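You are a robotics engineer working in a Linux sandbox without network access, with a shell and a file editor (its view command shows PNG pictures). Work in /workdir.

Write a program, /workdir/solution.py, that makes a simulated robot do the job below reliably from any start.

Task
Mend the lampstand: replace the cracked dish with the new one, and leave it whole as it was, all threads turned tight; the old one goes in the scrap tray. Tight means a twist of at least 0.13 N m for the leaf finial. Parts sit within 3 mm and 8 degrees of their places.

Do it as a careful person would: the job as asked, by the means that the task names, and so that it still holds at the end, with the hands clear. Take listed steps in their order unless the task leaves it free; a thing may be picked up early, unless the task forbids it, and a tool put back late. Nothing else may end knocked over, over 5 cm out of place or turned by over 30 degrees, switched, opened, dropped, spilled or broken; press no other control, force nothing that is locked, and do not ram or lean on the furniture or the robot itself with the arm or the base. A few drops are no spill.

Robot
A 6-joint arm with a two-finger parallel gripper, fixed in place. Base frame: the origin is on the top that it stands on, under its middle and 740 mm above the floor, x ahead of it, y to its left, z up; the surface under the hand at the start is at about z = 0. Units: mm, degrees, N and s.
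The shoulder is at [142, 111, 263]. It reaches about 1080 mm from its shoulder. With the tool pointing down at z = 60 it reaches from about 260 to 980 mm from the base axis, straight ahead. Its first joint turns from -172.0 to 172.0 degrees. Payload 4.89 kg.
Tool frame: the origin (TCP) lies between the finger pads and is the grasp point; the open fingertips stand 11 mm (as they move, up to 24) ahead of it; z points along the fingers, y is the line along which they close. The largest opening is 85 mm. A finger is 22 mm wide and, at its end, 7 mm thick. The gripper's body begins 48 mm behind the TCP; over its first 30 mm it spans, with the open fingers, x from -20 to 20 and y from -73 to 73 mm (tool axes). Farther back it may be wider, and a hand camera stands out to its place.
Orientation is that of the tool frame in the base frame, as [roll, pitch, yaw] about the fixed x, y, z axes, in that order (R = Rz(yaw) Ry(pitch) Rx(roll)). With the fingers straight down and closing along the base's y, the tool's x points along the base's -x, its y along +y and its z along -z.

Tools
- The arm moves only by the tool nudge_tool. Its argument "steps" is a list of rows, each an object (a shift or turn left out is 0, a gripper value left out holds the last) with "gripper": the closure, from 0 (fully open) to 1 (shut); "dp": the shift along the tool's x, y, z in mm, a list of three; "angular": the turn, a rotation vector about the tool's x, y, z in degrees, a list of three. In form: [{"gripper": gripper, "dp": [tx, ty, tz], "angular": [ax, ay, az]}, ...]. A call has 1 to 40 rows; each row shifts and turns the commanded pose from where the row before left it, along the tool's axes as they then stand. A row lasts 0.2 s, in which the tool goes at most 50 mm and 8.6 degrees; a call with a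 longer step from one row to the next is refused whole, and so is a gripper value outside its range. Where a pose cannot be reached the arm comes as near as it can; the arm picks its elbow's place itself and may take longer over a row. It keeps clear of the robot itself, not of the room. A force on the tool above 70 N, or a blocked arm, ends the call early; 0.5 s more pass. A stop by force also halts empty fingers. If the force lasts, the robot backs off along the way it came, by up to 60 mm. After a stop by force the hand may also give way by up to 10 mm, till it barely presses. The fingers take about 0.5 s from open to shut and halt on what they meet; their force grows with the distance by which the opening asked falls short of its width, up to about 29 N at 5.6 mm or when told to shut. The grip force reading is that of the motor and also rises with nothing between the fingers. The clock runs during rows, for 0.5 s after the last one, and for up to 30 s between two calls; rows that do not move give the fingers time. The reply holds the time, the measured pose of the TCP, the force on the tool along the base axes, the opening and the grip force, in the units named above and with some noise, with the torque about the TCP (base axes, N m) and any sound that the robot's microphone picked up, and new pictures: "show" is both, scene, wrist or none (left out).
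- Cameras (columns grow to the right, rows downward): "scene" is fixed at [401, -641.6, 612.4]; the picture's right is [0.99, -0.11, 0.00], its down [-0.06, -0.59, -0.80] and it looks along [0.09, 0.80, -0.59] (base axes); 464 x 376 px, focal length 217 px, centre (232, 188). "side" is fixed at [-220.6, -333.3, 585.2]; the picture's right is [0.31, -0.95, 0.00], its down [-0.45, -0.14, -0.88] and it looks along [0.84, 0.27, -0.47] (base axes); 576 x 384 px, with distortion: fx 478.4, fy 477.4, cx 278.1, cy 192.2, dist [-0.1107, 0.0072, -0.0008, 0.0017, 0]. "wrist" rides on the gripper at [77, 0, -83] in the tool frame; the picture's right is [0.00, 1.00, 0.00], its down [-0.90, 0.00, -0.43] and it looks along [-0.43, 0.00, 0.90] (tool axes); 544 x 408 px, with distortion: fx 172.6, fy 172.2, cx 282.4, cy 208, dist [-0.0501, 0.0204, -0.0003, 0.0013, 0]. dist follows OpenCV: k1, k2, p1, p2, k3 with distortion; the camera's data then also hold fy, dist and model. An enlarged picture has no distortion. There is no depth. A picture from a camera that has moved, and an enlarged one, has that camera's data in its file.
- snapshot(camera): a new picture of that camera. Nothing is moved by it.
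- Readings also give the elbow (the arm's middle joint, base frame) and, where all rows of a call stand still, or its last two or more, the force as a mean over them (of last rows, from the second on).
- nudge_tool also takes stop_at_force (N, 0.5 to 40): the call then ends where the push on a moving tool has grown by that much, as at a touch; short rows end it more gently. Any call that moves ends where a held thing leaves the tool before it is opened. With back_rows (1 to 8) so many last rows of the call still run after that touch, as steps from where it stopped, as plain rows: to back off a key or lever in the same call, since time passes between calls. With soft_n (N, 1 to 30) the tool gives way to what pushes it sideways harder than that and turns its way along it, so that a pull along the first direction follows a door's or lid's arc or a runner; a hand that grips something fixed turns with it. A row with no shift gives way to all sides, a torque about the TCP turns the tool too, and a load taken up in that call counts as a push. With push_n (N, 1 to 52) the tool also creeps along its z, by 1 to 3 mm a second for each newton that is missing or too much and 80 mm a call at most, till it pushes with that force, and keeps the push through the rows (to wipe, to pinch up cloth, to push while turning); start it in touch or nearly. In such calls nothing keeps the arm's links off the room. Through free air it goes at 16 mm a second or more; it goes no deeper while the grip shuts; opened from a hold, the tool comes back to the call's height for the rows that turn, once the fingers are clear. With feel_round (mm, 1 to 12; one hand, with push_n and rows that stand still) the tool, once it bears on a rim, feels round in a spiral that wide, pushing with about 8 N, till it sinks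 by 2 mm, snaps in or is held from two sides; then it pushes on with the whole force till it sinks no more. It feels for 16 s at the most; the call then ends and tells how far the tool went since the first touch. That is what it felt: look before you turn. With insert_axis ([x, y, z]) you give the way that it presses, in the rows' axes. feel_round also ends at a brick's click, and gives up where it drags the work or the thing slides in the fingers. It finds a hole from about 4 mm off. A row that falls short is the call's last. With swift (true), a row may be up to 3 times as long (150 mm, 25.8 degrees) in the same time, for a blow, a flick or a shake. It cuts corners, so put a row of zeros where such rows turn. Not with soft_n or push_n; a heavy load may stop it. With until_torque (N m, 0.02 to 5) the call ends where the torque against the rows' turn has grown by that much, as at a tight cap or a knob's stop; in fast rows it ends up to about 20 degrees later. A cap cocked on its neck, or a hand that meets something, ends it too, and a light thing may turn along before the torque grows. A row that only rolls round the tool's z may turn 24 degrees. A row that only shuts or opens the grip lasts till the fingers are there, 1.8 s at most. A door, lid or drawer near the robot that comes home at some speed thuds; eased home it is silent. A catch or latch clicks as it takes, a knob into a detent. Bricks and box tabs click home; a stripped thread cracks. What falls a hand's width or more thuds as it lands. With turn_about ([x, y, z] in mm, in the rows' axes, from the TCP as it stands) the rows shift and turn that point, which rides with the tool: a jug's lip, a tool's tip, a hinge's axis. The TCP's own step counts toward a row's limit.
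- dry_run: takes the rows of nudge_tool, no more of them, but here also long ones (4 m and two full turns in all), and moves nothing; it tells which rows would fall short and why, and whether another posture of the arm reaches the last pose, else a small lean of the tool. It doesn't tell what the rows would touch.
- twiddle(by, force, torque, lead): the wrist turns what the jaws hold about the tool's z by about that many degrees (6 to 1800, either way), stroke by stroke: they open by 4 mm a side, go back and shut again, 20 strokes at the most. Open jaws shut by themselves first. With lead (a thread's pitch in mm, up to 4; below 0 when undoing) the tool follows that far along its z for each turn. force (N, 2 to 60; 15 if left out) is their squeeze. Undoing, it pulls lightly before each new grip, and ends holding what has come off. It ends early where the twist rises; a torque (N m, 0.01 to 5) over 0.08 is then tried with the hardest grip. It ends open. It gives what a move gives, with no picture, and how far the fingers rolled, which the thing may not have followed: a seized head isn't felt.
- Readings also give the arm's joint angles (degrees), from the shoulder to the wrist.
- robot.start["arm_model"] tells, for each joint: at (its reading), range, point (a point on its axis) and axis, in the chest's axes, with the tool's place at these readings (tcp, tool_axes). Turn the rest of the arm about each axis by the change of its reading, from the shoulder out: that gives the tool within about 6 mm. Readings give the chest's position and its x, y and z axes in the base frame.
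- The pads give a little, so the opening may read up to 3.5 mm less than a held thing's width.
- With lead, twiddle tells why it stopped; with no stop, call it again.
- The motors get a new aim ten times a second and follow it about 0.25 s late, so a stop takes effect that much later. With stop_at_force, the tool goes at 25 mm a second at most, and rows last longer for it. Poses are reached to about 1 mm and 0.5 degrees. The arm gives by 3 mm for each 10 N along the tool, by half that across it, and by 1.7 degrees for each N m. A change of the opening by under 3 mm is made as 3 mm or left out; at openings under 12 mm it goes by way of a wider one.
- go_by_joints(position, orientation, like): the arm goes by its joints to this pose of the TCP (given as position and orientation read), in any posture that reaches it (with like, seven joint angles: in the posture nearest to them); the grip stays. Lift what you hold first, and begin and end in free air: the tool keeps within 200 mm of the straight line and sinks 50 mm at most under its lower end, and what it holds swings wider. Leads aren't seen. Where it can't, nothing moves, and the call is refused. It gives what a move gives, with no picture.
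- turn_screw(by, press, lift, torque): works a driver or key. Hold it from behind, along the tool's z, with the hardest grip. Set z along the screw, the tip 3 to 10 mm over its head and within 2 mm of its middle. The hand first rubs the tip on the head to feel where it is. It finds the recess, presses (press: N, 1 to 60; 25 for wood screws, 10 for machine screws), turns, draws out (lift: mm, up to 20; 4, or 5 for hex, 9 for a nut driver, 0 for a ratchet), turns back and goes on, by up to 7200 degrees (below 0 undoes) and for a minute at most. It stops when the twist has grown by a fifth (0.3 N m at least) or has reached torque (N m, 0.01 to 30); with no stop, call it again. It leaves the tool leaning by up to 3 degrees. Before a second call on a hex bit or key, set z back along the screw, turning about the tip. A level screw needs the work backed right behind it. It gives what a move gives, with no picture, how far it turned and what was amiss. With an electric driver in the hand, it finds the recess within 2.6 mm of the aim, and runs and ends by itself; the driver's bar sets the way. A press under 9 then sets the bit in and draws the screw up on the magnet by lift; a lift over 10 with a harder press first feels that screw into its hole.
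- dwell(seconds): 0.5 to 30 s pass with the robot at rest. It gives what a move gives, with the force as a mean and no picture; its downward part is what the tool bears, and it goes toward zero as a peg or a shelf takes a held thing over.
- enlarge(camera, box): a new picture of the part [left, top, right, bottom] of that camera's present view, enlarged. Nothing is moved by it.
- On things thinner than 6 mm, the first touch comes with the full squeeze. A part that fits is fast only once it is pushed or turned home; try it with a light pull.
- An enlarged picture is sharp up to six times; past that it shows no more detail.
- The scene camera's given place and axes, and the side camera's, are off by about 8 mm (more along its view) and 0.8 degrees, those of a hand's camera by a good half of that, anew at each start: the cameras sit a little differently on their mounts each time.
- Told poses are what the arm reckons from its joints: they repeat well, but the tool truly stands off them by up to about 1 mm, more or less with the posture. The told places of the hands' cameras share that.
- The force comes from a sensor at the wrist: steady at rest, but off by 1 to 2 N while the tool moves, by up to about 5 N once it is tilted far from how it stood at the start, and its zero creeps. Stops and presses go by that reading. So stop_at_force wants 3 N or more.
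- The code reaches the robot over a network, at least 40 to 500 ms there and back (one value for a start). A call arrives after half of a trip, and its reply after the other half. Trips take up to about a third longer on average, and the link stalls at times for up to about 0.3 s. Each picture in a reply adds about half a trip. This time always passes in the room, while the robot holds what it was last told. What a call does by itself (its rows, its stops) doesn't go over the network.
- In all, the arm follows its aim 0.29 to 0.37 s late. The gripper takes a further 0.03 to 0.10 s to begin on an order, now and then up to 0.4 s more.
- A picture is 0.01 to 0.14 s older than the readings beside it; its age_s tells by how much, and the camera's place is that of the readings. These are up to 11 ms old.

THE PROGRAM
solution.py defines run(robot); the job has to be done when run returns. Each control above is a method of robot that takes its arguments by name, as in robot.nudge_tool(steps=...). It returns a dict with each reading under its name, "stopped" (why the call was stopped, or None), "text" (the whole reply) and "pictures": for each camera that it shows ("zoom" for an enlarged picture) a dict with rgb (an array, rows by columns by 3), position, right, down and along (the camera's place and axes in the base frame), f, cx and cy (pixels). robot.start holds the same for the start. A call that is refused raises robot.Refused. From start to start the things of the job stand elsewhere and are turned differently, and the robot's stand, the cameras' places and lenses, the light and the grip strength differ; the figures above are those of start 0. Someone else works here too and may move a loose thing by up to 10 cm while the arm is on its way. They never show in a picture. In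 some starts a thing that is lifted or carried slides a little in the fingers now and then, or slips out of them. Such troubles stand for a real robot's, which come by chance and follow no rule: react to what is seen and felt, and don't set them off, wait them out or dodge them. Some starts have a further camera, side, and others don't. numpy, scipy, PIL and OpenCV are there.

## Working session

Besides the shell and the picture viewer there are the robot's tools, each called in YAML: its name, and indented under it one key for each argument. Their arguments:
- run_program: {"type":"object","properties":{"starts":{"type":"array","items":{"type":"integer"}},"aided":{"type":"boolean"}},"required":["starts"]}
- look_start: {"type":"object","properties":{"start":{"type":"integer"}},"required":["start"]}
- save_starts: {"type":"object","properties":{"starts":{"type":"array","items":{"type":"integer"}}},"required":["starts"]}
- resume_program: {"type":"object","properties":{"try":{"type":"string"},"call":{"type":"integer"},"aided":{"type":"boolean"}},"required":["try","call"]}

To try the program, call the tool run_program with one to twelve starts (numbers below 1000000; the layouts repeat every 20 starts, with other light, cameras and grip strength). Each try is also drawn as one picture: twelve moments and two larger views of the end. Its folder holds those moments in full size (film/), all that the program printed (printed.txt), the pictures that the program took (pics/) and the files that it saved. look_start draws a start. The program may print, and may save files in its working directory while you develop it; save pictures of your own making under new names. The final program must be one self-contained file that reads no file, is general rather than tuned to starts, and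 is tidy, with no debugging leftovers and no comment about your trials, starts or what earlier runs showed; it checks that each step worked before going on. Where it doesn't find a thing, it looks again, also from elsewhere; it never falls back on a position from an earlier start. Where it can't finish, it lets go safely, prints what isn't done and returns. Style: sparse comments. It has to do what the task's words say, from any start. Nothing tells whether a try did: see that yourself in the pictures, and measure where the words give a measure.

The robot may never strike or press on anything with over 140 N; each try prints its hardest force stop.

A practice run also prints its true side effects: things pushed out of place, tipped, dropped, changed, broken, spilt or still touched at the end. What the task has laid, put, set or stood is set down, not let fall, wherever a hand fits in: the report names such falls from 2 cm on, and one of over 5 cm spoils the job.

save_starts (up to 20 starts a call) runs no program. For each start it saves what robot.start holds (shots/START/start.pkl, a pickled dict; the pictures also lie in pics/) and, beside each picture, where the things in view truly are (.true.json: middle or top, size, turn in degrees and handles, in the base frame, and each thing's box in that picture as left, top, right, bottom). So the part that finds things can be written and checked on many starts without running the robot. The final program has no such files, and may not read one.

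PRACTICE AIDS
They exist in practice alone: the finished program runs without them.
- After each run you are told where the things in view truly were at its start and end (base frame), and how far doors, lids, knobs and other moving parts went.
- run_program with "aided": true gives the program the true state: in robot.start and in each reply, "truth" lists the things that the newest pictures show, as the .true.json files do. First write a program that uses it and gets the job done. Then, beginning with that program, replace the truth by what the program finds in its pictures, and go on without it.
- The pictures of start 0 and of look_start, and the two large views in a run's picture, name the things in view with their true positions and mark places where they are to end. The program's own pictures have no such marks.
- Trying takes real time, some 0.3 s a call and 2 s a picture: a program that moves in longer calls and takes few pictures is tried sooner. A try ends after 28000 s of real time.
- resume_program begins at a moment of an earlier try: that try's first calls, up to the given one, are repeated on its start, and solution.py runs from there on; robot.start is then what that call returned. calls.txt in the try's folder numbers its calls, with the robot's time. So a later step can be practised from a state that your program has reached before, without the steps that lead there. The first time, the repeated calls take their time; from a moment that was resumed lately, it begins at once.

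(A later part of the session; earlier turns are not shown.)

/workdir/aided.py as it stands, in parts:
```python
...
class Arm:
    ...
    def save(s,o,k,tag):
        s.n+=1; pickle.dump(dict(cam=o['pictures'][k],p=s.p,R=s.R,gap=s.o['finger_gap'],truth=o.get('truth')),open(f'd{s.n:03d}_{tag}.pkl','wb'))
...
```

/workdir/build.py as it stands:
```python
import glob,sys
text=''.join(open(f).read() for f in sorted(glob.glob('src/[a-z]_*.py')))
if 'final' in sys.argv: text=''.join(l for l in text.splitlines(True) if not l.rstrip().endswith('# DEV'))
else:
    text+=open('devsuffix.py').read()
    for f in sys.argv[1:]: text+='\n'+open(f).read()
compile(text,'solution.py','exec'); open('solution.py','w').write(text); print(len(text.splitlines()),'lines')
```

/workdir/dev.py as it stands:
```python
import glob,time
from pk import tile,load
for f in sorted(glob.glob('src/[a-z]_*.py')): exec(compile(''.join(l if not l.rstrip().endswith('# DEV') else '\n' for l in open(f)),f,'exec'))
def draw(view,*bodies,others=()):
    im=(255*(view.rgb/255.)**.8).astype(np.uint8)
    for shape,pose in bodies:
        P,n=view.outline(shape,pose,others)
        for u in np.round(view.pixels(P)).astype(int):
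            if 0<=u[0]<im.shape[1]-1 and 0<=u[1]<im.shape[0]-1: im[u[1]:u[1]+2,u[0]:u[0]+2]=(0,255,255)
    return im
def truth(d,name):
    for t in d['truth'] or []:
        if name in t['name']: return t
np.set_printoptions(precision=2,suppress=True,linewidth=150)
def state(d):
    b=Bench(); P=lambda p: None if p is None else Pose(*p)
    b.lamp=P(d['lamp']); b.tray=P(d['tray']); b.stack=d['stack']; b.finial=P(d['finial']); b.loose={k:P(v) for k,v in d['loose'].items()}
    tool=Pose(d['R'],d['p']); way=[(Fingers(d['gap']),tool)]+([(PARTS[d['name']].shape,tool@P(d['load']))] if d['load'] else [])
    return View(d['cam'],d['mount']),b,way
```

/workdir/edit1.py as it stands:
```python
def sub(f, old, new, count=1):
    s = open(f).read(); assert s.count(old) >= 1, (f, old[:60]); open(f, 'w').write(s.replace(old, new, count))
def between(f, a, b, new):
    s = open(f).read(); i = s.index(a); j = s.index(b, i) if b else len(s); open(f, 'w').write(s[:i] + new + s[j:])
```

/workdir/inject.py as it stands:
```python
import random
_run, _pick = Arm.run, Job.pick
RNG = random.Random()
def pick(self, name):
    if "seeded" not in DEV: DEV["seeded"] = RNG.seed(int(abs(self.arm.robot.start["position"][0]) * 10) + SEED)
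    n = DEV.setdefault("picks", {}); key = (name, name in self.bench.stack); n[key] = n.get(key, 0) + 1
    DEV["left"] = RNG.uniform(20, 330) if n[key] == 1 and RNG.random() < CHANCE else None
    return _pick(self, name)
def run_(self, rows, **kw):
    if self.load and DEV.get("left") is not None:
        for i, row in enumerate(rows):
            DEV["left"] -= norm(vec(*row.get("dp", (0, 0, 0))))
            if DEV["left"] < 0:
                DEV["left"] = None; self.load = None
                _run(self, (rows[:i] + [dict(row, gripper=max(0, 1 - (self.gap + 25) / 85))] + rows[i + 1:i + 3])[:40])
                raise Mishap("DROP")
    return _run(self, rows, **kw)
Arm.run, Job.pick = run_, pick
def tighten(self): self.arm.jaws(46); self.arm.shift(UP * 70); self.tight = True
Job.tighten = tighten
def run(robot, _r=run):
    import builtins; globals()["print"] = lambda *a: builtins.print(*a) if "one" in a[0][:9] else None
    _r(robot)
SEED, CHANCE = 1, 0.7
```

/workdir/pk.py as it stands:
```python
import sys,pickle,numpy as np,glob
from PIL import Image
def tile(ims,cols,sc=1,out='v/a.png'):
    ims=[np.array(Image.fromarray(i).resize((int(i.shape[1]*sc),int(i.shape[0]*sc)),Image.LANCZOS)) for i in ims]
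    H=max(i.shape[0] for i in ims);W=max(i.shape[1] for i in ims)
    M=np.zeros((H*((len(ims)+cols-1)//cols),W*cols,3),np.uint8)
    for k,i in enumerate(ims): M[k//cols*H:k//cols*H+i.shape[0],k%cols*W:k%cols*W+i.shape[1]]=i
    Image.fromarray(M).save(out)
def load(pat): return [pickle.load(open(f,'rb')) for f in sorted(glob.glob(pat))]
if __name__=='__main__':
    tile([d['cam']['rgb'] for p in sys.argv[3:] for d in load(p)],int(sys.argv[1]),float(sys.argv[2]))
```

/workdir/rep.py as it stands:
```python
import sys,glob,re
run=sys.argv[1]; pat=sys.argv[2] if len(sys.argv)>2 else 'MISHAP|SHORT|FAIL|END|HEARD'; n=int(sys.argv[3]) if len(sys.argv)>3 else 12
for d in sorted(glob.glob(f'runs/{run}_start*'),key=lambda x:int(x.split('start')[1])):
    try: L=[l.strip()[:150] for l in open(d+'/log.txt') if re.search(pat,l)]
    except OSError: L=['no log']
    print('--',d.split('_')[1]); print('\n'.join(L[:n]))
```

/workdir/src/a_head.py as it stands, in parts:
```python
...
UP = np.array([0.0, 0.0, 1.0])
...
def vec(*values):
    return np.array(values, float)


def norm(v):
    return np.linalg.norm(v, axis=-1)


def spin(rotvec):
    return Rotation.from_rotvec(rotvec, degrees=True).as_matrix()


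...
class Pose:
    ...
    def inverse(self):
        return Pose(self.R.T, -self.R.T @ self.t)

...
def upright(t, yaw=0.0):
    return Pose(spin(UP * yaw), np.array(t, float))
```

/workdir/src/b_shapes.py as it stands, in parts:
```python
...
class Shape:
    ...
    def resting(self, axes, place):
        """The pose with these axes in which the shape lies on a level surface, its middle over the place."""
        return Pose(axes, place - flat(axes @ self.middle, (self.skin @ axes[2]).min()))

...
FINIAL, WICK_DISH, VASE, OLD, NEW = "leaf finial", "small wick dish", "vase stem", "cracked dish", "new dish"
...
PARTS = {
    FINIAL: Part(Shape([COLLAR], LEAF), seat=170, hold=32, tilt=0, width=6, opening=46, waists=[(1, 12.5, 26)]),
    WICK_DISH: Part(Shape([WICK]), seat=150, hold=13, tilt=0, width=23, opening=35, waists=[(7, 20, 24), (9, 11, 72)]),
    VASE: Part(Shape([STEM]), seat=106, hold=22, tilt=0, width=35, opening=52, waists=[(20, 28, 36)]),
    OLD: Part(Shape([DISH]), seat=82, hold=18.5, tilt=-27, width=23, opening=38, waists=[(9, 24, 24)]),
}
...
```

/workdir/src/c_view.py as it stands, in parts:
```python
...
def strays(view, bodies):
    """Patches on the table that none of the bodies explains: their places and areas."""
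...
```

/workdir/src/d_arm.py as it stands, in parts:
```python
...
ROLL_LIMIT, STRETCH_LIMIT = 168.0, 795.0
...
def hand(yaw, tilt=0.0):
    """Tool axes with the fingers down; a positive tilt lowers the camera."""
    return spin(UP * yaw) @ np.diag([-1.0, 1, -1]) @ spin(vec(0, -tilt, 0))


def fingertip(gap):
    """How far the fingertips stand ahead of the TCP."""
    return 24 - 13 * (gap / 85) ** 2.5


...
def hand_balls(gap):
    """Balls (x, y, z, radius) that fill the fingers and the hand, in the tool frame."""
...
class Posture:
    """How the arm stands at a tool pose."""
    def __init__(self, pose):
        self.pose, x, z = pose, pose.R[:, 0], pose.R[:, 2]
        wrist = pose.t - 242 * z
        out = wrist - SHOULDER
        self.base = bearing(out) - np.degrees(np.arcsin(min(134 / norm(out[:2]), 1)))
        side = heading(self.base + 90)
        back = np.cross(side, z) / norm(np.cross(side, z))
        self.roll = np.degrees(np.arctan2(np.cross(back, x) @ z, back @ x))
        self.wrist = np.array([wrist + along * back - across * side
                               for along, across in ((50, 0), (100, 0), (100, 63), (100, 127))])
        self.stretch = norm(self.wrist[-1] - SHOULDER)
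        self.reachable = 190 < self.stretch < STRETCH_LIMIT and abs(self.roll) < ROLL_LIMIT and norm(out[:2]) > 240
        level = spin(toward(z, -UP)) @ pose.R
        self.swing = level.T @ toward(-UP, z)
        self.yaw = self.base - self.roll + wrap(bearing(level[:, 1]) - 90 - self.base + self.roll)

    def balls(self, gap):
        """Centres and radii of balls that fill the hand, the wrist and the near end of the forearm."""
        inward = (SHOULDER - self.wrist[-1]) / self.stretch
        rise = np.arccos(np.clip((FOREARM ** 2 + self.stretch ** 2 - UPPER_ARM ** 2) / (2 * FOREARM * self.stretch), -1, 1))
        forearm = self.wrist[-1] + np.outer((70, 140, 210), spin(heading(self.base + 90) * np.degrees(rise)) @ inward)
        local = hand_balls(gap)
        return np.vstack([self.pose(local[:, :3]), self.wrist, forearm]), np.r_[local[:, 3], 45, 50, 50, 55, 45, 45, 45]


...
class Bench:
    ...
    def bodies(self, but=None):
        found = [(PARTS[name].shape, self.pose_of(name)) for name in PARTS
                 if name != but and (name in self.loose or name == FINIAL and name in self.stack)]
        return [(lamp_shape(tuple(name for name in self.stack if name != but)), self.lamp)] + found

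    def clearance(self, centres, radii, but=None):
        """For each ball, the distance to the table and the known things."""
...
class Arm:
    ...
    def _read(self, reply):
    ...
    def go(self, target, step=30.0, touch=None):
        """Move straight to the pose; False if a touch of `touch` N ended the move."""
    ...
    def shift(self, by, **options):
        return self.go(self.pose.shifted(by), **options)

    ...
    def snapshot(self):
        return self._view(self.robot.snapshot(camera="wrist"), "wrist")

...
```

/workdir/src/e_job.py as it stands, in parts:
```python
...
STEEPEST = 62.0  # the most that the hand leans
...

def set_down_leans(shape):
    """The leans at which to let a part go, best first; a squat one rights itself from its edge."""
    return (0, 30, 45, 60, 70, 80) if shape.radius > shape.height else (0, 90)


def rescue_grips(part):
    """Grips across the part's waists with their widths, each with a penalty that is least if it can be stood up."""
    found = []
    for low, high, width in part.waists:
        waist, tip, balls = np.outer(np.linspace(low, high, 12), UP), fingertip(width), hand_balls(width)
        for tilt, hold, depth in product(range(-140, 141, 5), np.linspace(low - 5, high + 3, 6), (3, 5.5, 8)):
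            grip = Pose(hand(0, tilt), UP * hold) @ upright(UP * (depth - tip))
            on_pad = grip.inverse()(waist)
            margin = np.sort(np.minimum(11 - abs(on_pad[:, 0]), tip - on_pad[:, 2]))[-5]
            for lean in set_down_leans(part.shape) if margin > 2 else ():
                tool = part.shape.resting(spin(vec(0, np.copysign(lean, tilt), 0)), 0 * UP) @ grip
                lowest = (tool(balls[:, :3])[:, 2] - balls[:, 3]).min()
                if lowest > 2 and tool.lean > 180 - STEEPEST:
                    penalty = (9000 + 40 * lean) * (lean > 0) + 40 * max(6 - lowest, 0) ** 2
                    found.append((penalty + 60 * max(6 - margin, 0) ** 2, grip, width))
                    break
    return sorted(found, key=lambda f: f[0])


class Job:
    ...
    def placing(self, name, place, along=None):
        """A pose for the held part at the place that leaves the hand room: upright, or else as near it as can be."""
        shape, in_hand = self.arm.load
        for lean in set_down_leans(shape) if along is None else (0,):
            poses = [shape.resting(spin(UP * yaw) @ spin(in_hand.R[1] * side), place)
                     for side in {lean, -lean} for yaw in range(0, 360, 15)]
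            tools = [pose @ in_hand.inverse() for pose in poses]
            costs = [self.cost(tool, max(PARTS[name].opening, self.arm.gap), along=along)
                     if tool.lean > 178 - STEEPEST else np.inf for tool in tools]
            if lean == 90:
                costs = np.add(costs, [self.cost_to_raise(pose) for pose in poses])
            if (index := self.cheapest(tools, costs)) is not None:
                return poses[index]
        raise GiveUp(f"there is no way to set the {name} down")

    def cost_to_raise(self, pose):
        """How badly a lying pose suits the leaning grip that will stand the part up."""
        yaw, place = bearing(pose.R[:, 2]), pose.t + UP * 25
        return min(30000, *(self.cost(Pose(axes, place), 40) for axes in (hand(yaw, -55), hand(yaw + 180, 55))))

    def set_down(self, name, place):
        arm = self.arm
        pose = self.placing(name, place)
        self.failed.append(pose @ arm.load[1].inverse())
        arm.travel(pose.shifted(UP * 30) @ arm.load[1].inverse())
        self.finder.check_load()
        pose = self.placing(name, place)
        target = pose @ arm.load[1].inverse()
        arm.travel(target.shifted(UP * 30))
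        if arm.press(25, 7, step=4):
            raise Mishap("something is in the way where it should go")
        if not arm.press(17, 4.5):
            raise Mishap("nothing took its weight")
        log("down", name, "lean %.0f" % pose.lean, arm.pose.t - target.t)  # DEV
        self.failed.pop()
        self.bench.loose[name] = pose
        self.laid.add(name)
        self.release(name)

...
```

```bash
cd /workdir && cut -c1-150 runs/018_start3/log.txt | head -40
```

```text
 296 #1 strays leaf finial [array([-111.2,  -67.8,    0. ]), array([-111.2,  -69.1,    0. ]), array([ 237.1, -144.5,    0. ])]
 306 #4 examine leaf finial 0.77 [-112.1  -63.     8.8] lean 102 T:[-0.3 -0.6 -0.7] tilt 102 yaw -172.0
 306 #4 == leaf finial park
 306 #4 rescue 14696 of 52 lean 8 to part 95 [-0.1 -0.2 -0.1] 26
 330 #5 part leaf finial 0.8 [0.6 0.1 0. ] T:[ 0.3 -0.5 -0.7] tilt 102 yaw -172.0
 337 #5 close 26 24.0 [-1.   0.   0.2]
 342 #5 park leaf finial [-176.8  -34.4    0.5] 243.97745797511703
 348 #6 load 0.84 [-1.6 -0.1  2.4] [-0.  -1.4 -0.1] T:[ 1.2  2.3 -3. ] tilt 89 yaw 175.0
 359 #6 down leaf finial lean 90 [-0.4 -0.  -2.9]
 373 #7 strays leaf finial [array([-181.8,  -38.3,    0. ]), array([-181.6,  -38.9,    0. ])]
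 383 #10 examine leaf finial 0.77 [-178.4  -33.9    8.6] lean 102 T:[-0.6 -0.5 -1. ] tilt 102 yaw 141.0
 383 #10 == leaf finial park
 383 #10 rescue 14747 of 79 lean 18 to part 85 [-0.1 -0.2 -0.1] 26
 406 #11 part leaf finial 0.74 [ 0.3  0.1 -0. ] T:[-0.5 -0.2 -1. ] tilt 102 yaw 141.0
 412 #11 close 26 24.5 [-0.4  0.1 -0.2]
 417 #11 park leaf finial [-176.8  -34.4    0.5] 243.97745797511703
 424 #12 load 0.79 [-2.6 -0.1  3.5] [ 0.1 -0.9  0.9] T:[ 0.7 -1.3 -3.3] tilt 90 yaw 39.0
 439 #12 down leaf finial lean 90 [-0.2  0.  -3.4]
 453 #13 strays leaf finial [array([-180.4,  -40.2,    0. ]), array([-180.3,  -39.5,    0. ])]
 462 #16 examine leaf finial 0.75 [-178.9  -33.3    8. ] lean 101 T:[-0.  -0.9 -1.5] tilt 102 yaw 171.0
 462 #16 == leaf finial park
 462 #16 rescue 14740 of 46 lean 4 to part 100 [-0.1 -0.2 -0.1] 26
 486 #17 part leaf finial 0.83 [0.2 0.5 0. ] T:[ 0.1 -0.4 -1.5] tilt 102 yaw 171.0
 493 #17 close 26 24.0 [-0.2  0.3  0.6]
 498 #17 park leaf finial [-176.8  -34.4    0.5] 243.97745797511703
 501 #18 load 0.84 [-2.5 -0.1  2.5] [-0.  -0.2  0.2] T:[ 0.9  2.3 -2.7] tilt 91 yaw 174.0
 513 #18 down leaf finial lean 90 [ 0.6 -0.5 -2.8]
 527 #19 strays leaf finial [array([-181.1,  -39. ,    0. ]), array([-181.1,  -38.8,    0. ])]
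 536 #22 examine leaf finial 0.77 [-177.7  -34.5    8.5] lean 102 T:[-0.8 -1.  -1. ] tilt 102 yaw 140.0
 536 #22 == leaf finial park
 536 #22 rescue 14737 of 72 lean 17 to part 85 [-0.1 -0.2 -0.1] 26
 558 #23 part leaf finial 0.74 [0.6 0.4 0. ] T:[-0.4 -0.5 -1. ] tilt 102 yaw 140.0
 565 #23 close 26 24.5 [0.1 0.3 0.7]
 570 #23 park leaf finial [-176.8  -34.4    0.5] 243.97745797511703
 577 #24 load 0.79 [-1.3 -0.1  3.1] [ 0.1 -0.5  0.5] T:[ 1.1 -2.2 -3.4] tilt 90 yaw 40.0
 592 #24 down leaf finial lean 90 [-0.3 -0.5 -3.4]
 606 #25 strays leaf finial [array([-180.1,  -40.3,    0. ]), array([-179.2,  -39.6,    0. ])]
 615 #28 examine leaf finial 0.77 [-178.7  -33.7    8.6] lean 102 T:[ 0.1 -0.3 -1. ] tilt 102 yaw 171.0
 615 #28 == leaf finial park
 615 #28 rescue 14681 of 52 lean 4 to part 100 [-0.1 -0.2 -0.1] 26
```

```bash
cd /workdir && python - <<'E'
exec(open('edit1.py').read())
J='src/e_job.py'
between(J,"def set_down_leans","def rescue_grips",'''def ways_to_set_down(shape):
    """Leans and heights over the table at which to let a part go, best first; a dish rights itself from its edge."""
    leans = (30, 45, 60, 70, 80) if shape.radius > shape.height else (90,)
    return [(0, 0), (0, 4), (0, 8)] + [(lean, 0) for lean in leans]


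''')
sub(J,'''            for lean in set_down_leans(part.shape) if margin > 2 else ():
                tool = part.shape.resting(spin(vec(0, np.copysign(lean, tilt), 0)), 0 * UP) @ grip''','''            for lean, height in ways_to_set_down(part.shape) if margin > 2 else ():
                tool = part.shape.resting(spin(vec(0, np.copysign(lean, tilt), 0)), UP * height) @ grip''')
sub(J,'''                    penalty = (9000 + 40 * lean) * (lean > 0) + 40 * max(6 - lowest, 0) ** 2
                    found.append((penalty + 60 * max(6 - margin, 0) ** 2, grip, width))''','''                    penalty = (15000 + 40 * lean) * (lean > 0) + 30 * max(6 + height - lowest, 0) ** 2
                    found.append((penalty + 150 * max(6 - margin, 0) ** 2, grip, width))''')
sub(J,"np.linspace(low - 5, high + 3, 6), (3, 5.5, 8))","np.linspace(low - 4, high + 3, 8), (3, 5, 8))")
sub(J,'''        for lean in set_down_leans(shape) if along is None else (0,):
            poses = [shape.resting(spin(UP * yaw) @ spin(in_hand.R[1] * side), place)''','''        for lean, height in ways_to_set_down(shape) if along is None else [(0, 0)]:
            poses = [shape.resting(spin(UP * yaw) @ spin(in_hand.R[1] * side), place + UP * height)''')
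sub(J,"(hand(yaw, -55), hand(yaw + 180, 55))","(hand(yaw, -58), hand(yaw + 180, 42))")
sub(J,'''        self.bench.loose[name] = pose
        self.laid''','''        self.bench.loose[name] = PARTS[name].shape.resting(pose.R, place)
        self.laid''')
E
python build.py res.py
```

```text
1568 lines
```

resume_program:
  try: "014_start3"
  call: 142
  aided: true

```text
start 3: the program ran to its end; ended at 656 s after 142 calls; force stops 0; side effects: none; picture: runs/019_start3/film.png
truly, at the start (base frame, mm): new dish middle [540.0, -534.0, 12.0], turned 170.0 degrees; vase stem middle [502.0, -276.0, 128.0], turned -45.0 degrees; small wick dish middle [502.0, -276.0, 160.0], turned -45.0 degrees; leaf finial middle [502.0, -276.0, 199.0], turned -45.0 degrees; cracked dish middle [502.0, -276.0, 94.0], turned -45.0 degrees; scrap tray top [746.0, -314.0, 4.0], turned -45.0 degrees; leaflet middle [592.0, -4.0, 133.0], turned -42.0 degrees
truly, at the end (base frame, mm): new dish middle [540.0, -534.0, 12.0], turned 170.0 degrees; vase stem middle [502.0, -275.0, 128.0], turned -45.0 degrees; small wick dish middle [502.0, -275.0, 160.0], turned -45.0 degrees; leaf finial middle [355.0, -380.0, 29.0], turned 16.0 degrees; cracked dish middle [502.0, -275.0, 94.0], turned -45.0 degrees; scrap tray top [746.0, -314.0, 4.0], turned -45.0 degrees; lamp foot middle [502.0, -275.0, 90.0], turned -45.0 degrees; leaflet middle [592.0, -4.0, 133.0], turned -42.0 degrees; scrap tray middle [746.0, -314.0, 9.0], turned -45.0 degrees
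leaf finial: a part slipped out of the fingers; looking again
Not done: putting the new dish on, putting the leaf finial on, tightening the finial, scrapping the cracked dish.
```

```bash
cd /workdir && cut -c1-150 runs/019_start3/log.txt | head -24
```

```text
 296 #1 strays leaf finial [array([-110.9,  -68.1,    0. ]), array([-110.6,  -68.5,    0. ]), array([ 233.9, -141.1,    0. ]), array([136.9, -34.6,   
 306 #4 examine leaf finial 0.76 [-111.8  -63.     8.6] lean 102 T:[-0.  -0.5 -1. ] tilt 102 yaw -172.0
 306 #4 == leaf finial park
 306 #4 rescue 6842 of 46 lean 42 to part 60 [ 0.1  0.3 10.4] 26
 338 #5 part leaf finial 0.81 [ 0.8 -0.8  0. ] T:[ 0.6 -1.4 -1. ] tilt 102 yaw -172.0
 351 #5 close 26 24.0 [-1.2 -0.4  1.1]
 357 #5 park leaf finial [-176.8  -34.4    0.5] 243.97745797511703
 366 #6 load 0.07 [-1.9  0.   0.2] [ 0.   0.4 -0.1] T:[ 26.6 -68.2  35.5] tilt 62 yaw 153.0
 366 #6 STOP [ 334.2 -321.4   53. ] stopped in row 1: the held thing left the tool; the commanded pose is 
 368 #6 MISHAP a part slipped out of the fingers [-167.6  -45.8   53.5]
 384 #8 find_lamp 0.72 [ 502.  -275.6   -0.5] T:[-0.  -0.6]
 384 #8 on_rod leaf finial 0.02 [  0.1   0.6 171.2] 70.4 T:[191.  -50.  190.6] tilt 102 yaw -174.0
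 389 #9 strays leaf finial [array([-191. ,   43.2,    0. ]), array([-190.3,   43.7,    0. ])]
 399 #12 examine leaf finial 0.75 [-191.4   49.7    8.6] lean 104 T:[-0.4 -1.  -1. ] tilt 102 yaw -174.0
 399 #12 == leaf finial park
 399 #12 rescue 20994 of 35 lean 8 to part 110 [0.1 0.3 7.5] 26
 426 #13 part leaf finial 0.72 [0.  0.7 0. ] T:[-0.5 -0.3 -1. ] tilt 102 yaw -174.0
 433 #13 close 26 25.5 [0.4 0.1 0.8]
 438 #13 park leaf finial [-177.   -34.4    0.5] 243.97745797511703
 441 #14 load 0.84 [-1.7 -0.2  5.6] [-3.5 -2.6  1.4] T:[ 1.2  2.9 -2.1] tilt 88 yaw 170.0
 453 #14 down leaf finial lean 90 [-0.5 -0.3 -2.8]
 467 #15 strays leaf finial [array([-182. ,  -38.5,    0. ]), array([-182. ,  -39.2,    0. ])]
 476 #18 examine leaf finial 0.77 [-178.3  -35.5    8.5] lean 102 T:[-0.4 -1.1 -1. ] tilt 102 yaw 132.0
 476 #18 == leaf finial park
```

```bash
cd /workdir && cut -c1-150 runs/019_start3/log.txt | tail -n +25; python pk.py 4 0.7 'runs/019_start3/d00[56]*' 'runs/019_start3/d019*' 'runs/019_start3/d020*'
```

```text
 476 #18 rescue 6165 of 65 lean 42 to part 60 [0.1 0.3 7.7] 26
 510 #19 part leaf finial 0.85 [-1.  -0.6 -0. ] T:[-1.3 -1.7 -1. ] tilt 102 yaw 132.0
 517 #19 close 26 25.2 [ 0.2 -0.2  0.8]
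 522 #19 park leaf finial [-177.   -34.4    0.5] 243.97745797511703
 533 #20 load 0.73 [ 1.  -0.3 -0.7] [ 0.  -2.6  1.2] T:[ 0.2  0.8 -1. ] tilt 4 yaw -121.0
 552 #20 down leaf finial lean 90 [ 0.2 -0.1 -0.4]
 567 #21 strays leaf finial [array([-178.7,  -32.6,    0. ]), array([-177.8,  -33.8,    0. ])]
 576 #24 examine leaf finial 0.76 [-174.9  -35.3    8.3] lean 102 T:[-0.9  0.1 -1.2] tilt 102 yaw 51.0
 576 #24 == leaf finial park
 576 #24 rescue 6003 of 58 lean 42 to part 60 [ 0.   0.3 10.4] 26
 610 #25 part leaf finial 0.77 [-1.4  1.6  0. ] T:[-2.3  1.7 -1.2] tilt 102 yaw 51.0
 618 #25 close 26 25.2 [ 0.7 -2.2  4.4]
 623 #25 park leaf finial [-147.  -104.4    0.5] 222.0923231451281
 635 #26 load 0.76 [ 0.2 -0.3  0.3] [ 3.8  0.6 -2.3] T:[-0.7  0.2 -2.2] tilt 1 yaw -116.0
 648 #26 STOP [ 355.  -364.8   25.2] stopped in row 7: the arm was blocked (forearm on something outside); 
 650 #26 STOP [ 355.2 -365.    25.3] stopped in row 4: the arm was blocked (forearm on something outside); 
 651 #26 down leaf finial lean 0 [ 0.7 -1.1  2.3]
 655 #27 part leaf finial 0.69 [0.2 0.5 0. ] T:[ 0.2  0.5 -0.5] tilt 0 yaw 16.0
 655 #27 END leaf finial
```

View /workdir/v/a.png

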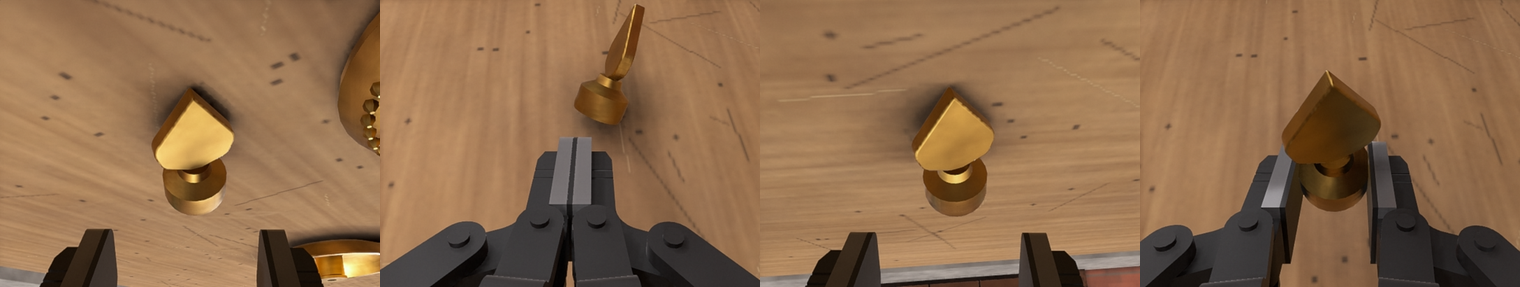

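```bash
cd /workdir && cat > t5.py <<'E'
from dev import *
d=load('runs/019_start3/d027*')[0]
v,b,w=state(d)
pose=Pose(d['R'],vec(355,-365,25.2)); P=Posture(pose)
c,r=P.balls(25); print(pose.R[:,2],P.base,P.stretch,b.lamp.t); print(np.c_[c,r,b.clearance(c,r,but=FINIAL)][-9:].round(0))
part=PARTS[FINIAL]; sh=part.shape
lie=sh.resting(spin(vec(0,-102,0)),0*UP)
waist=np.outer(np.linspace(1,12.5,12),UP); tip=fingertip(26); balls=hand_balls(26)
for tilt in (-60,-50):
  for hold in (4,6,8,10,12):
    row=[]
    for depth in (3,5,7,9):
        grip=Pose(hand(0,tilt),UP*hold)@upright(UP*(depth-tip)); on=grip.inverse()(waist)
        m=np.sort(np.minimum(11-abs(on[:,0]),tip-on[:,2]))
        low=lambda T:(T(balls[:,:3])[:,2]-balls[:,3]).min()
        l2=max(low(lie@upright(0*UP,a)@grip) for a in (0,180))
        row.append('m%.1f st%.0f ly%.1f'%(m[-5],low(grip),l2))
    print(tilt,hold,' | '.join(row))
E
python t5.py
```

```text
[ 0.01 -0.86 -0.51] -51.78386547356413 313.42151009173733 [ 501.96 -275.61   -0.53]
[[ 355. -304.  119.   18.   75.]
 [ 354. -247.   31.   25.    6.]
 [ 335. -133.  108.   45.   63.]
 [ 317. -109.   67.   50.   18.]
 [ 267. -148.   67.   50.   18.]
 [ 217. -188.   67.   55.   13.]
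 [ 232. -209.  132.   45.   88.]
 [ 247. -231.  197.   45.  153.]
 [ 261. -252.  262.   45.  162.]]
-60 4 m4.5 st-6 ly12.6 | m5.6 st-7 ly11.1 | m7.1 st-8 ly9.6 | m8.2 st-9 ly8.1
-60 6 m4.2 st-4 ly12.1 | m5.6 st-5 ly10.7 | m7.1 st-6 ly9.2 | m8.1 st-7 ly7.7
-60 8 m3.2 st-2 ly11.7 | m5.2 st-3 ly10.2 | m7.1 st-4 ly8.8 | m8.1 st-5 ly7.3
-60 10 m2.2 st0 ly11.3 | m4.2 st-1 ly9.8 | m6.2 st-2 ly8.3 | m8.2 st-3 ly6.8
-60 12 m1.2 st2 ly10.9 | m3.2 st1 ly9.4 | m5.2 st0 ly7.9 | m7.2 st-1 ly6.4
-50 4 m5.1 st-5 ly-2.1 | m6.1 st-6 ly-3.4 | m7.1 st-7 ly-4.6 | m8.4 st-9 ly-5.8
-50 6 m4.5 st-3 ly-2.6 | m6.0 st-4 ly-3.8 | m7.1 st-5 ly-5.0 | m8.4 st-7 ly-6.3
-50 8 m3.2 st-1 ly-3.0 | m5.2 st-2 ly-4.2 | m7.2 st-3 ly-5.4 | m8.4 st-5 ly-6.7
-50 10 m1.9 st1 ly-3.4 | m3.9 st-0 ly-4.6 | m5.9 st-1 ly-5.9 | m7.9 st-3 ly-7.1
-50 12 m0.6 st3 ly-3.8 | m2.6 st2 ly-5.0 | m4.6 st1 ly-6.3 | m6.6 st-1 ly-7.5
```

```bash
cd /workdir && ls runs/019_start3/film | tail -3; python - <<'E'
from PIL import Image
import glob
f=sorted(glob.glob('/workdir/runs/019_start3/film/*'))[-1]
im=Image.open(f); print(im.size); im.resize((im.size[0]*3//2,im.size[1]*3//2)).save('/workdir/v/a.png')
E
```

```text
09_597s.png
10_633s.png
11_656s.png
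(640, 400)
```

View /workdir/v/a.png

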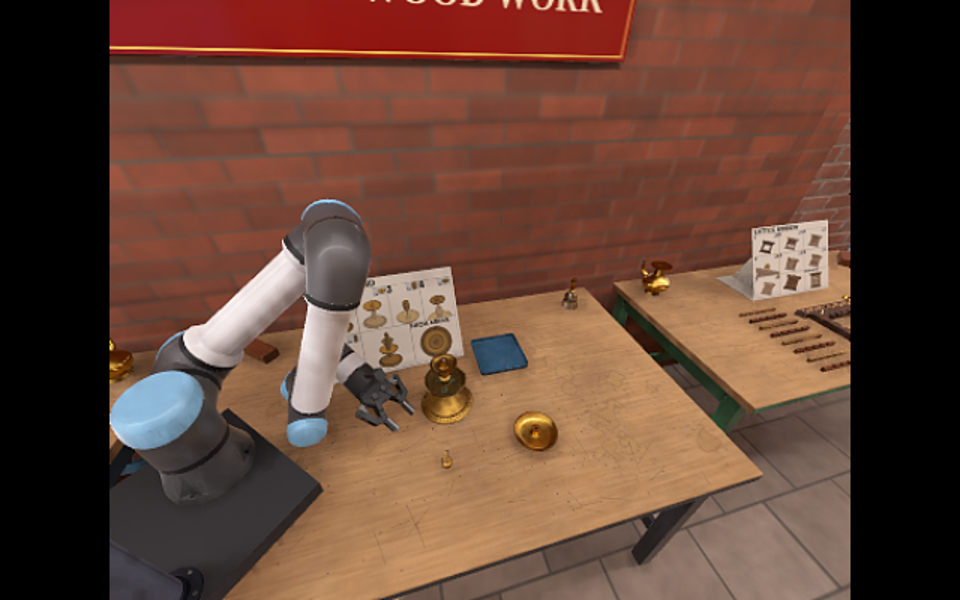

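```bash
cd /workdir && python - <<'E'
exec(open('edit1.py').read())
D,J='src/d_arm.py','src/e_job.py'
sub(D,"        self.reachable = 190 < self.stretch < STRETCH_LIMIT and abs(self.roll) < ROLL_LIMIT and norm(out[:2]) > 240",
"        self.reachable = (190 < self.stretch < STRETCH_LIMIT and abs(self.roll) < ROLL_LIMIT\n                          and norm(out[:2]) > 240 and self.wrist[-1, 2] > 95)")
sub(D,"45, 50, 50, 55, 45, 45, 45]","45, 52, 52, 58, 45, 45, 45]")
sub(J,"[(0, 0), (0, 4), (0, 8)]","[(0, height) for height in (0, 4, 8, 12)]")
sub(J,"penalty + 150 * max(6 - margin, 0) ** 2","penalty + 400 * max(7 - margin, 0) ** 2")
sub(J,"(15000 + 40 * lean)","(20000 + 40 * lean)")
sub(J,"if tool.lean > 178 - STEEPEST else","if tool.lean > 174 - STEEPEST else")
sub('inject.py',"SEED, CHANCE = 1, 0.7","SEED, CHANCE = 2, 0.6")
sub('inject.py','if "one" in a[0][:9] else None','if a[0][:4] in ("Done", "Not ", "Stop") else None')
E
python build.py inject.py
```

```text
1581 lines
```

run_program:
  starts: [6,7,8,9,10,11]
  aided: true

```text
start 6: the program ran to its end; ended at 697 s after 367 calls; force stops 0; side effects: none; picture: runs/020_start6/film.png
truly, at the start (base frame, mm): new dish middle [665.0, -449.0, 12.0], turned 179.0 degrees; vase stem middle [538.0, -240.0, 128.0], turned -45.0 degrees; small wick dish middle [538.0, -240.0, 160.0], turned -45.0 degrees; leaf finial middle [538.0, -240.0, 199.0], turned -45.0 degrees; cracked dish middle [537.0, -240.0, 94.0], turned -45.0 degrees; scrap tray top [781.0, -279.0, 4.0], turned -45.0 degrees; leaflet middle [754.0, 26.0, 133.0], turned -45.0 degrees; lamp foot middle [537.0, -240.0, 90.0], turned -45.0 degrees
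truly, at the end (base frame, mm): new dish middle [537.0, -240.0, 94.0], turned -158.0 degrees; vase stem middle [538.0, -239.0, 128.0], turned -69.0 degrees; small wick dish middle [538.0, -239.0, 160.0], turned -71.0 degrees; leaf finial middle [537.0, -240.0, 205.0], turned 158.0 degrees; cracked dish middle [819.0, -288.0, 16.0], turned -152.0 degrees; scrap tray top [816.0, -289.0, 4.0], turned -33.0 degrees; lamp foot middle [537.0, -240.0, 90.0], turned -45.0 degrees
Done: the new dish is on, the finial is tight and the cracked dish is in the tray.

start 7: the program ran to its end; ended at 878 s after 441 calls; force stops 0; side effects: none; picture: runs/020_start7/film.png
truly, at the start (base frame, mm): new dish middle [589.0, -385.0, 12.0], turned 93.0 degrees; vase stem middle [502.0, -134.0, 128.0], turned -45.0 degrees; small wick dish middle [502.0, -134.0, 160.0], turned -45.0 degrees; leaf finial middle [502.0, -134.0, 199.0], turned -45.0 degrees; cracked dish middle [502.0, -134.0, 94.0], turned -45.0 degrees; scrap tray top [746.0, -173.0, 4.0], turned -45.0 degrees; leaflet middle [620.0, 204.0, 133.0], turned -51.0 degrees; lamp foot middle [502.0, -134.0, 90.0], turned -45.0 degrees
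truly, at the end (base frame, mm): new dish middle [501.0, -136.0, 94.0], turned 105.0 degrees; vase stem middle [501.0, -135.0, 128.0], turned -39.0 degrees; small wick dish middle [501.0, -135.0, 160.0], turned 164.0 degrees; leaf finial middle [502.0, -136.0, 205.0], turned -19.0 degrees; cracked dish middle [747.0, -173.0, 16.0], turned 75.0 degrees; scrap tray top [746.0, -173.0, 4.0], turned -45.0 degrees; scrap tray middle [746.0, -173.0, 9.0], turned -45.0 degrees
Done: the new dish is on, the finial is tight and the cracked dish is in the tray.

start 8: the program ran to its end; ended at 739 s after 410 calls; force stops 0; side effects: none; picture: runs/020_start8/film.png
truly, at the start (base frame, mm): new dish middle [701.0, -510.0, 12.0], turned 83.0 degrees; vase stem middle [608.0, -240.0, 128.0], turned -45.0 degrees; small wick dish middle [608.0, -240.0, 160.0], turned -45.0 degrees; leaf finial middle [608.0, -240.0, 199.0], turned -45.0 degrees; cracked dish middle [608.0, -240.0, 94.0], turned -45.0 degrees; scrap tray top [852.0, -279.0, 4.0], turned -45.0 degrees; leaflet middle [695.0, 44.0, 133.0], turned -55.0 degrees
truly, at the end (base frame, mm): new dish middle [608.0, -240.0, 94.0], turned 97.0 degrees; vase stem middle [608.0, -242.0, 128.0], turned -16.0 degrees; small wick dish middle [608.0, -242.0, 160.0], turned -76.0 degrees; leaf finial middle [608.0, -241.0, 205.0], turned -20.0 degrees; cracked dish middle [855.0, -280.0, 16.0], turned -142.0 degrees; scrap tray top [852.0, -279.0, 4.0], turned -45.0 degrees; scrap tray middle [852.0, -279.0, 9.0], turned -45.0 degrees
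Done: the new dish is on, the finial is tight and the cracked dish is in the tray.

start 9: the program ran to its end; ended at 679 s after 358 calls; force stops 0; side effects: none; picture: runs/020_start9/film.png
truly, at the start (base frame, mm): new dish middle [803.0, -201.0, 12.0], turned -99.0 degrees; vase stem middle [600.0, -90.0, 128.0], turned 0.0 degrees; small wick dish middle [600.0, -90.0, 160.0], turned 0.0 degrees; leaf finial middle [600.0, -90.0, 199.0], turned 0.0 degrees; cracked dish middle [600.0, -90.0, 94.0], turned 0.0 degrees; scrap tray top [800.0, 55.0, 4.0], turned 0.0 degrees; leaflet middle [454.0, 247.0, 133.0], turned 3.0 degrees
truly, at the end (base frame, mm): new dish middle [599.0, -89.0, 94.0], turned -98.0 degrees; vase stem middle [599.0, -89.0, 128.0], turned 49.0 degrees; small wick dish middle [600.0, -90.0, 160.0], turned 11.0 degrees; leaf finial middle [600.0, -90.0, 205.0], turned -154.0 degrees; cracked dish middle [803.0, 56.0, 16.0], turned 83.0 degrees; scrap tray top [800.0, 55.0, 4.0], turned 0.0 degrees; scrap tray middle [800.0, 55.0, 9.0], turned 0.0 degrees
Done: the new dish is on, the finial is tight and the cracked dish is in the tray.

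start 10: the program ran to its end; ended at 709 s after 375 calls; force stops 0; side effects: none; picture: runs/020_start10/film.png
truly, at the start (base frame, mm): new dish middle [481.0, -386.0, 12.0], turned 145.0 degrees; vase stem middle [431.0, -205.0, 128.0], turned -45.0 degrees; small wick dish middle [431.0, -205.0, 160.0], turned -45.0 degrees; leaf finial middle [431.0, -205.0, 199.0], turned -45.0 degrees; cracked dish middle [431.0, -205.0, 94.0], turned -45.0 degrees; scrap tray top [675.0, -244.0, 4.0], turned -45.0 degrees; lamp foot middle [431.0, -205.0, 90.0], turned -45.0 degrees
truly, at the end (base frame, mm): new dish middle [433.0, -210.0, 94.0], turned 147.0 degrees; vase stem middle [432.0, -209.0, 128.0], turned 90.0 degrees; small wick dish middle [433.0, -210.0, 160.0], turned -22.0 degrees; leaf finial middle [433.0, -210.0, 205.0], turned -20.0 degrees; cracked dish middle [680.0, -243.0, 16.0], turned 53.0 degrees; scrap tray top [675.0, -244.0, 4.0], turned -45.0 degrees; scrap tray middle [675.0, -244.0, 9.0], turned -45.0 degrees
Done: the new dish is on, the finial is tight and the cracked dish is in the tray.

start 11: the program ran to its end; ended at 688 s after 314 calls; force stops 0; side effects: none; picture: runs/020_start11/film.png
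truly, at the start (base frame, mm): new dish middle [634.0, -542.0, 12.0], turned 140.0 degrees; vase stem middle [502.0, -276.0, 128.0], turned -45.0 degrees; small wick dish middle [502.0, -276.0, 160.0], turned -45.0 degrees; leaf finial middle [502.0, -276.0, 199.0], turned -45.0 degrees; cracked dish middle [502.0, -276.0, 94.0], turned -45.0 degrees; scrap tray top [746.0, -314.0, 4.0], turned -45.0 degrees; leaflet middle [613.0, 6.0, 133.0], turned -39.0 degrees; timber offcut middle [339.0, 382.0, 18.0], turned 95.0 degrees
truly, at the end (base frame, mm): new dish middle [611.0, -608.0, 12.0], turned -114.0 degrees; vase stem middle [442.0, -105.0, 22.0], turned 57.0 degrees; small wick dish middle [410.0, -430.0, 10.0], turned -36.0 degrees; leaf finial middle [347.0, -306.0, 29.0], turned 92.0 degrees; cracked dish middle [746.0, -313.0, 16.0], turned -158.0 degrees; scrap tray top [749.0, -316.0, 4.0], turned -44.0 degrees
Stopped: the new dish lies where the fingers can't take it.
Not done: putting the new dish on, putting the vase stem on, putting the small wick dish on, putting the leaf finial on, tightening the finial.
```

```bash
cd /workdir && python rep.py 020 'MISHAP [^D]|SHORT|FAIL|END|STOP|examine.*lean [1-9][0-9]|examine.* 0\.[0-5]|rescue|STAND' 16 | cut -c1-130
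```

```text
-- start6
53 #16 examine new dish 0.89 [ 127.7 -209.2   12.5] lean 0 T:[ 0.8 -1.2  0.5] tilt 0 yaw 179.0
679 #68 END 25.5 [  0.    0.  175.3]
-- start7
50 #16 examine new dish 0.37 [302.2 -15.4  47.6] lean 60 T:[214.3 234.1  35.5] tilt 0 yaw 93.0
266 #20 MISHAP it didn't come free [ -0.4   0.4 237.7]
411 #36 rescue 2588 of 257 lean 42 to part 50 [ 1.3 -2.3 24.5] 36
868 #87 END 23.9 [  0.    0.  175.3]
-- start8
52 #16 examine new dish 0.9 [  92.6 -270.1   12.7] lean 1 T:[ 0.3 -2.   1.8] tilt 0 yaw 83.0
287 #23 STOP [ 607.9 -242.4  180.3] stopped in row 9: the held thing left the tool; the commanded pose is
289 #23 MISHAP a part slipped out of the fingers [ -0.7  -0.4 179.2]
461 #41 STOP [ 474.8 -115.5  117.9] stopped in row 3: the held thing left the tool; the commanded pose is
462 #41 MISHAP a part slipped out of the fingers [-133.7  126.   116.8]
581 #58 STOP [ 429.2 -220.8  187.9] stopped in row 5: the held thing left the tool; the commanded pose is
582 #58 MISHAP a part slipped out of the fingers [-179.4   21.8  186.8]
611 #64 examine leaf finial 0.76 [-201.6   66.     9.2] lean 101 T:[ 1.3 -2.1  1.3] tilt 102 yaw -2.0
611 #64 rescue 6901 of 64 lean 56 to part 45 [-0.1  0.2  7.8] 26
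726 #73 END 24.9 [  0.    0.  175.2]
-- start9
255 #23 examine leaf finial 0.79 [ -99.9 -149.8   28.5] lean 1 T:[-0.4  0.5 -1.3] tilt 0 yaw 166.0
316 #30 examine small wick dish 0.9 [  33.1 -180.9    9.9] lean 0 T:[-0.3  0.2 -0.8] tilt 0 yaw -14.0
453 #44 MISHAP the fingers didn't close on it [-178.4  -52.    40.1]
485 #50 examine vase stem 0.86 [-255.4 -102.5   21.8] lean 0 T:[ 0.2 -0.2 -0.9] tilt 0 yaw 13.0
674 #73 END 23.6 [  0.    0.  175.6]
-- start10
241 #17 MISHAP it didn't come free [ -0.2   0.1 237.8]
478 #39 STOP [ 345.4 -425.2  228.7] stopped in row 6: the held thing left the tool; the commanded pose is
480 #39 MISHAP a part slipped out of the fingers [ -88.6 -214.7  228.9]
513 #45 examine vase stem 0.88 [ -86.5 -214.2   21.8] lean 0 T:[ 0.6  0.3 -0.4] tilt 0 yaw 44.0
534 #46 STOP [ 347.3 -424.9  237. ] stopped in row 6: the held thing left the tool; the commanded pose is
537 #46 MISHAP a part slipped out of the fingers [ -86.9 -214.5  237.2]
703 #68 END 25.8 [  0.    0.  175.2]
-- start11
57 #16 examine new dish 0.85 [ 131.8 -266.7   12.7] lean 1 T:[-0.5 -0.   0.4] tilt 0 yaw 140.0
478 #43 examine cracked dish 0.77 [110.2  13.5  16.1] lean 6 T:[-0.7  0.4 -0.2] tilt 5 yaw -58.0
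501 #44 rescue 2349 of 316 lean 6 to part 0 [ 0.   0.  16.9] 24
658 #59 examine new dish 0.88 [ 108.9 -333.3   12.7] lean 180 T:[-1.2 -0.1  0.4] tilt 180 yaw -114.0
658 #59 FAIL the new dish lies where the fingers can't take it
```

```bash
cd /workdir && grep -B4 -A5 "come free" runs/020_start7/log.txt runs/020_start10/log.txt -h | cut -c1-150; grep -m2 strays runs/020_start7/log.txt; grep -n -B1 -A3 "changed by\|has grown" runs/020_start10/calls.txt | head -5; python - <<'E'
exec(open('dev.py').read())
d=load('runs/020_start7/d013*')[0]; v,b,w=state(d)
print([(p[:2].round(),round(a)) for p,a in strays(v,b.bodies()) if a>1500])
m=np.zeros_like(v.rgb); m[v.wood]=(90,60,30); m[v.brass]=(255,255,0); m[v.blue]=(0,0,255)
tile([v.rgb,m],2,1)
E
```

```text
 245 #20 close 6 6.0 [0.2 0.1 0.3]
 249 #20 pull 0.1 [-3.8  4.3 -5.8] 175.7
 258 #20 close 6 6.0 [-2.1 -0.9  0.6]
 262 #20 pull 2.6 [ 0.2 -0.2 -0.5] 176.2
 266 #20 MISHAP it didn't come free [ -0.4   0.4 237.7]
 278 #22 find_lamp 0.64 [ 500.9 -135.8   -0.1] T:[-1.1 -1.8]
 278 #22 on_rod leaf finial 0.63 [  0.    0.  175.8] 132.1 T:[-1.1 -1.8 -0.3] tilt 0 yaw 132.0
 278 #22 == leaf finial park
 284 #23 lamp 4 0.79 [0.2 0.  0. ] T:[-0.9 -1.8]
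 284 #23 part leaf finial 0.68 [ 0.3 -0.  -0.1] T:[-0.7 -1.9 -0.3] tilt 0 yaw 132.0
--
 221 #17 close 6 5.9 [-0.8 -1.1  0.3]
 226 #17 pull 0.2 [ 1.3 -0.8 -8.8] 175.8
 232 #17 close 6 5.9 [-0.1 -0.2  1.1]
 237 #17 pull 3.6 [ 0.2 -0.2 -1.1] 176.3
 241 #17 MISHAP it didn't come free [ -0.2   0.1 237.8]
 254 #19 find_lamp 0.67 [ 432.3 -204.8   -0.2] T:[0.3 0.2]
 254 #19 on_rod leaf finial 0.66 [ -0.4  -0.4 175.9] 117.5 T:[-0.1 -0.2 -0.3] tilt 0 yaw 118.0
 254 #19 == leaf finial park
 260 #20 lamp 4 0.79 [ 0.  -0.3  0. ] T:[ 0.3 -0.1]
 260 #20 part leaf finial 0.71 [-0.  -0.8 -1.5] T:[ 0.3 -0.9 -1.8] tilt 0 yaw 118.0
  36 #13 strays new dish [array([294.6, -57.9,   0. ]), array([  97.5, -241.8,    0. ]), array([  96.2, -235.1,    0. ]), array([228.9,  34.1,   0. ])]
 391 #32 strays vase stem []
[(array([336., 538.]), 11290), (array([ 730., -101.]), 4202), (array([ 599., -377.]), 7270), (array([ 796., -193.]), 9483), (array([ 597., -371.]), 4769)]
```

View /workdir/v/a.png

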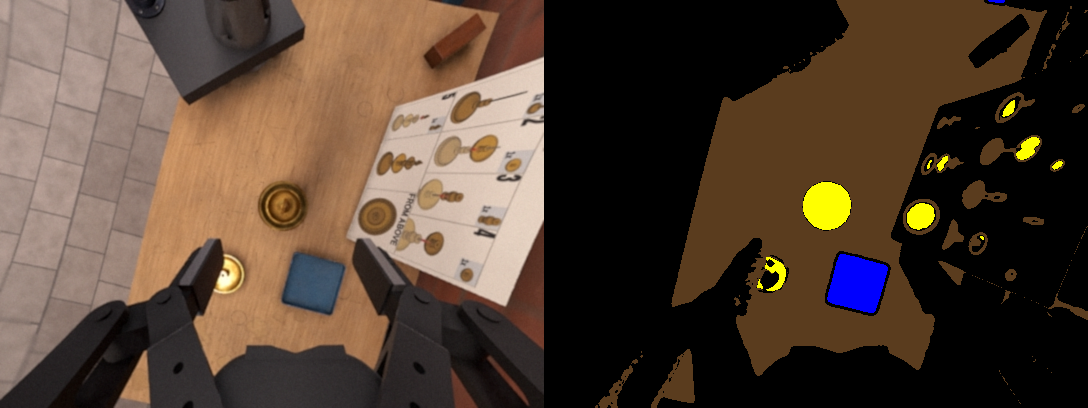

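```bash
cd /workdir && awk '$2>=256 && $2<=270' runs/020_start7/calls.txt | cut -c1-250; grep -c "come free" runs/01[0-4]*/log.txt | grep -v ":0"
```

```text
122 256.5 s nudge_tool
123 257.9 s nudge_tool
124 260.3 s nudge_tool
125 261.9 s nudge_tool
126 263.1 s nudge_tool
127 264.4 s nudge_tool
128 265.7 s nudge_tool
129 267.1 s nudge_tool
130 268.5 s nudge_tool
131 269.7 s nudge_tool
```

```bash
cd /workdir && cat > exp1.py <<'E'
def run(robot):
    arm = Arm.__new__(Arm); arm.robot = robot; arm.load = None; arm._read(robot.start)
    print(arm.pose.t, arm.force)
    start = arm.pose
    for by in (8, 12):
        print(arm.shift(UP * by, step=5, touch=14), arm.pose.t, arm.force, arm.stopped)
    print(arm.go(start, step=3, touch=14), arm.pose.t, arm.force, arm.stopped)
E
python build.py exp1.py
```

```text
1564 lines
```

resume_program:
  try: "020_start7"
  call: 125

```text
start 7: the program ran to its end; ended at 267 s after 3 calls; force stops 0; side effects: lp finial is still touched; picture: runs/021_start7/film.png
truly, at the start (base frame, mm): new dish middle [589.0, -385.0, 12.0], turned 93.0 degrees; vase stem middle [502.0, -134.0, 128.0], turned -45.0 degrees; small wick dish middle [502.0, -134.0, 160.0], turned -45.0 degrees; leaf finial middle [502.0, -134.0, 199.0], turned -45.0 degrees; cracked dish middle [502.0, -134.0, 94.0], turned -45.0 degrees; scrap tray top [746.0, -173.0, 4.0], turned -45.0 degrees; leaflet middle [620.0, 204.0, 133.0], turned -51.0 degrees; lamp foot middle [502.0, -134.0, 90.0], turned -45.0 degrees
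truly, at the end (base frame, mm): new dish middle [589.0, -385.0, 12.0], turned 93.0 degrees; vase stem middle [502.0, -134.0, 128.0], turned -45.0 degrees; small wick dish middle [502.0, -134.0, 160.0], turned -45.0 degrees; leaf finial middle [502.0, -134.0, 205.0], turned 132.0 degrees; cracked dish middle [502.0, -134.0, 94.0], turned -45.0 degrees; scrap tray top [746.0, -173.0, 4.0], turned -45.0 degrees; lamp foot middle [502.0, -134.0, 90.0], turned -45.0 degrees; scrap tray middle [746.0, -173.0, 9.0], turned -45.0 degrees; leaflet middle [620.0, 204.0, 133.0], turned -51.0 degrees
[ 501.  -135.1  228.6] [ 0.2 -0.2 -0.5]
True [ 501.1 -135.4  237.7] [-0.5 -0.2  0.2] 
True [ 501.9 -135.5  249.7] [ 0.5 -0.2 -0.9] 
False [ 501.1 -135.2  237.7] [-0.4  0.9  1.2] stopped in row 8: the force on the tool changed by as much as was asked; the commanded pose now lies on the row's line, as far along as the tool got
```

```bash
cd /workdir && cat > exp1.py <<'E'
def run(robot):
    arm = Arm.__new__(Arm); arm.robot = robot; arm.load = None; arm._read(robot.start)
    def tell(tag):
        r = robot.snapshot(camera="wrist")
        print(tag, arm.pose.t, arm.force, arm.gap, [t["centre"] for t in r["truth"] if "finial" in t["name"]], arm.stopped[:60])
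    tell("start")
    start = arm.pose
    for by in (4, 4, 6, 6):
        arm.shift(UP * by, step=5, touch=14); tell(by)
    arm.go(start, step=3, touch=14); tell("back")
E
python build.py exp1.py
```

```text
1567 lines
```

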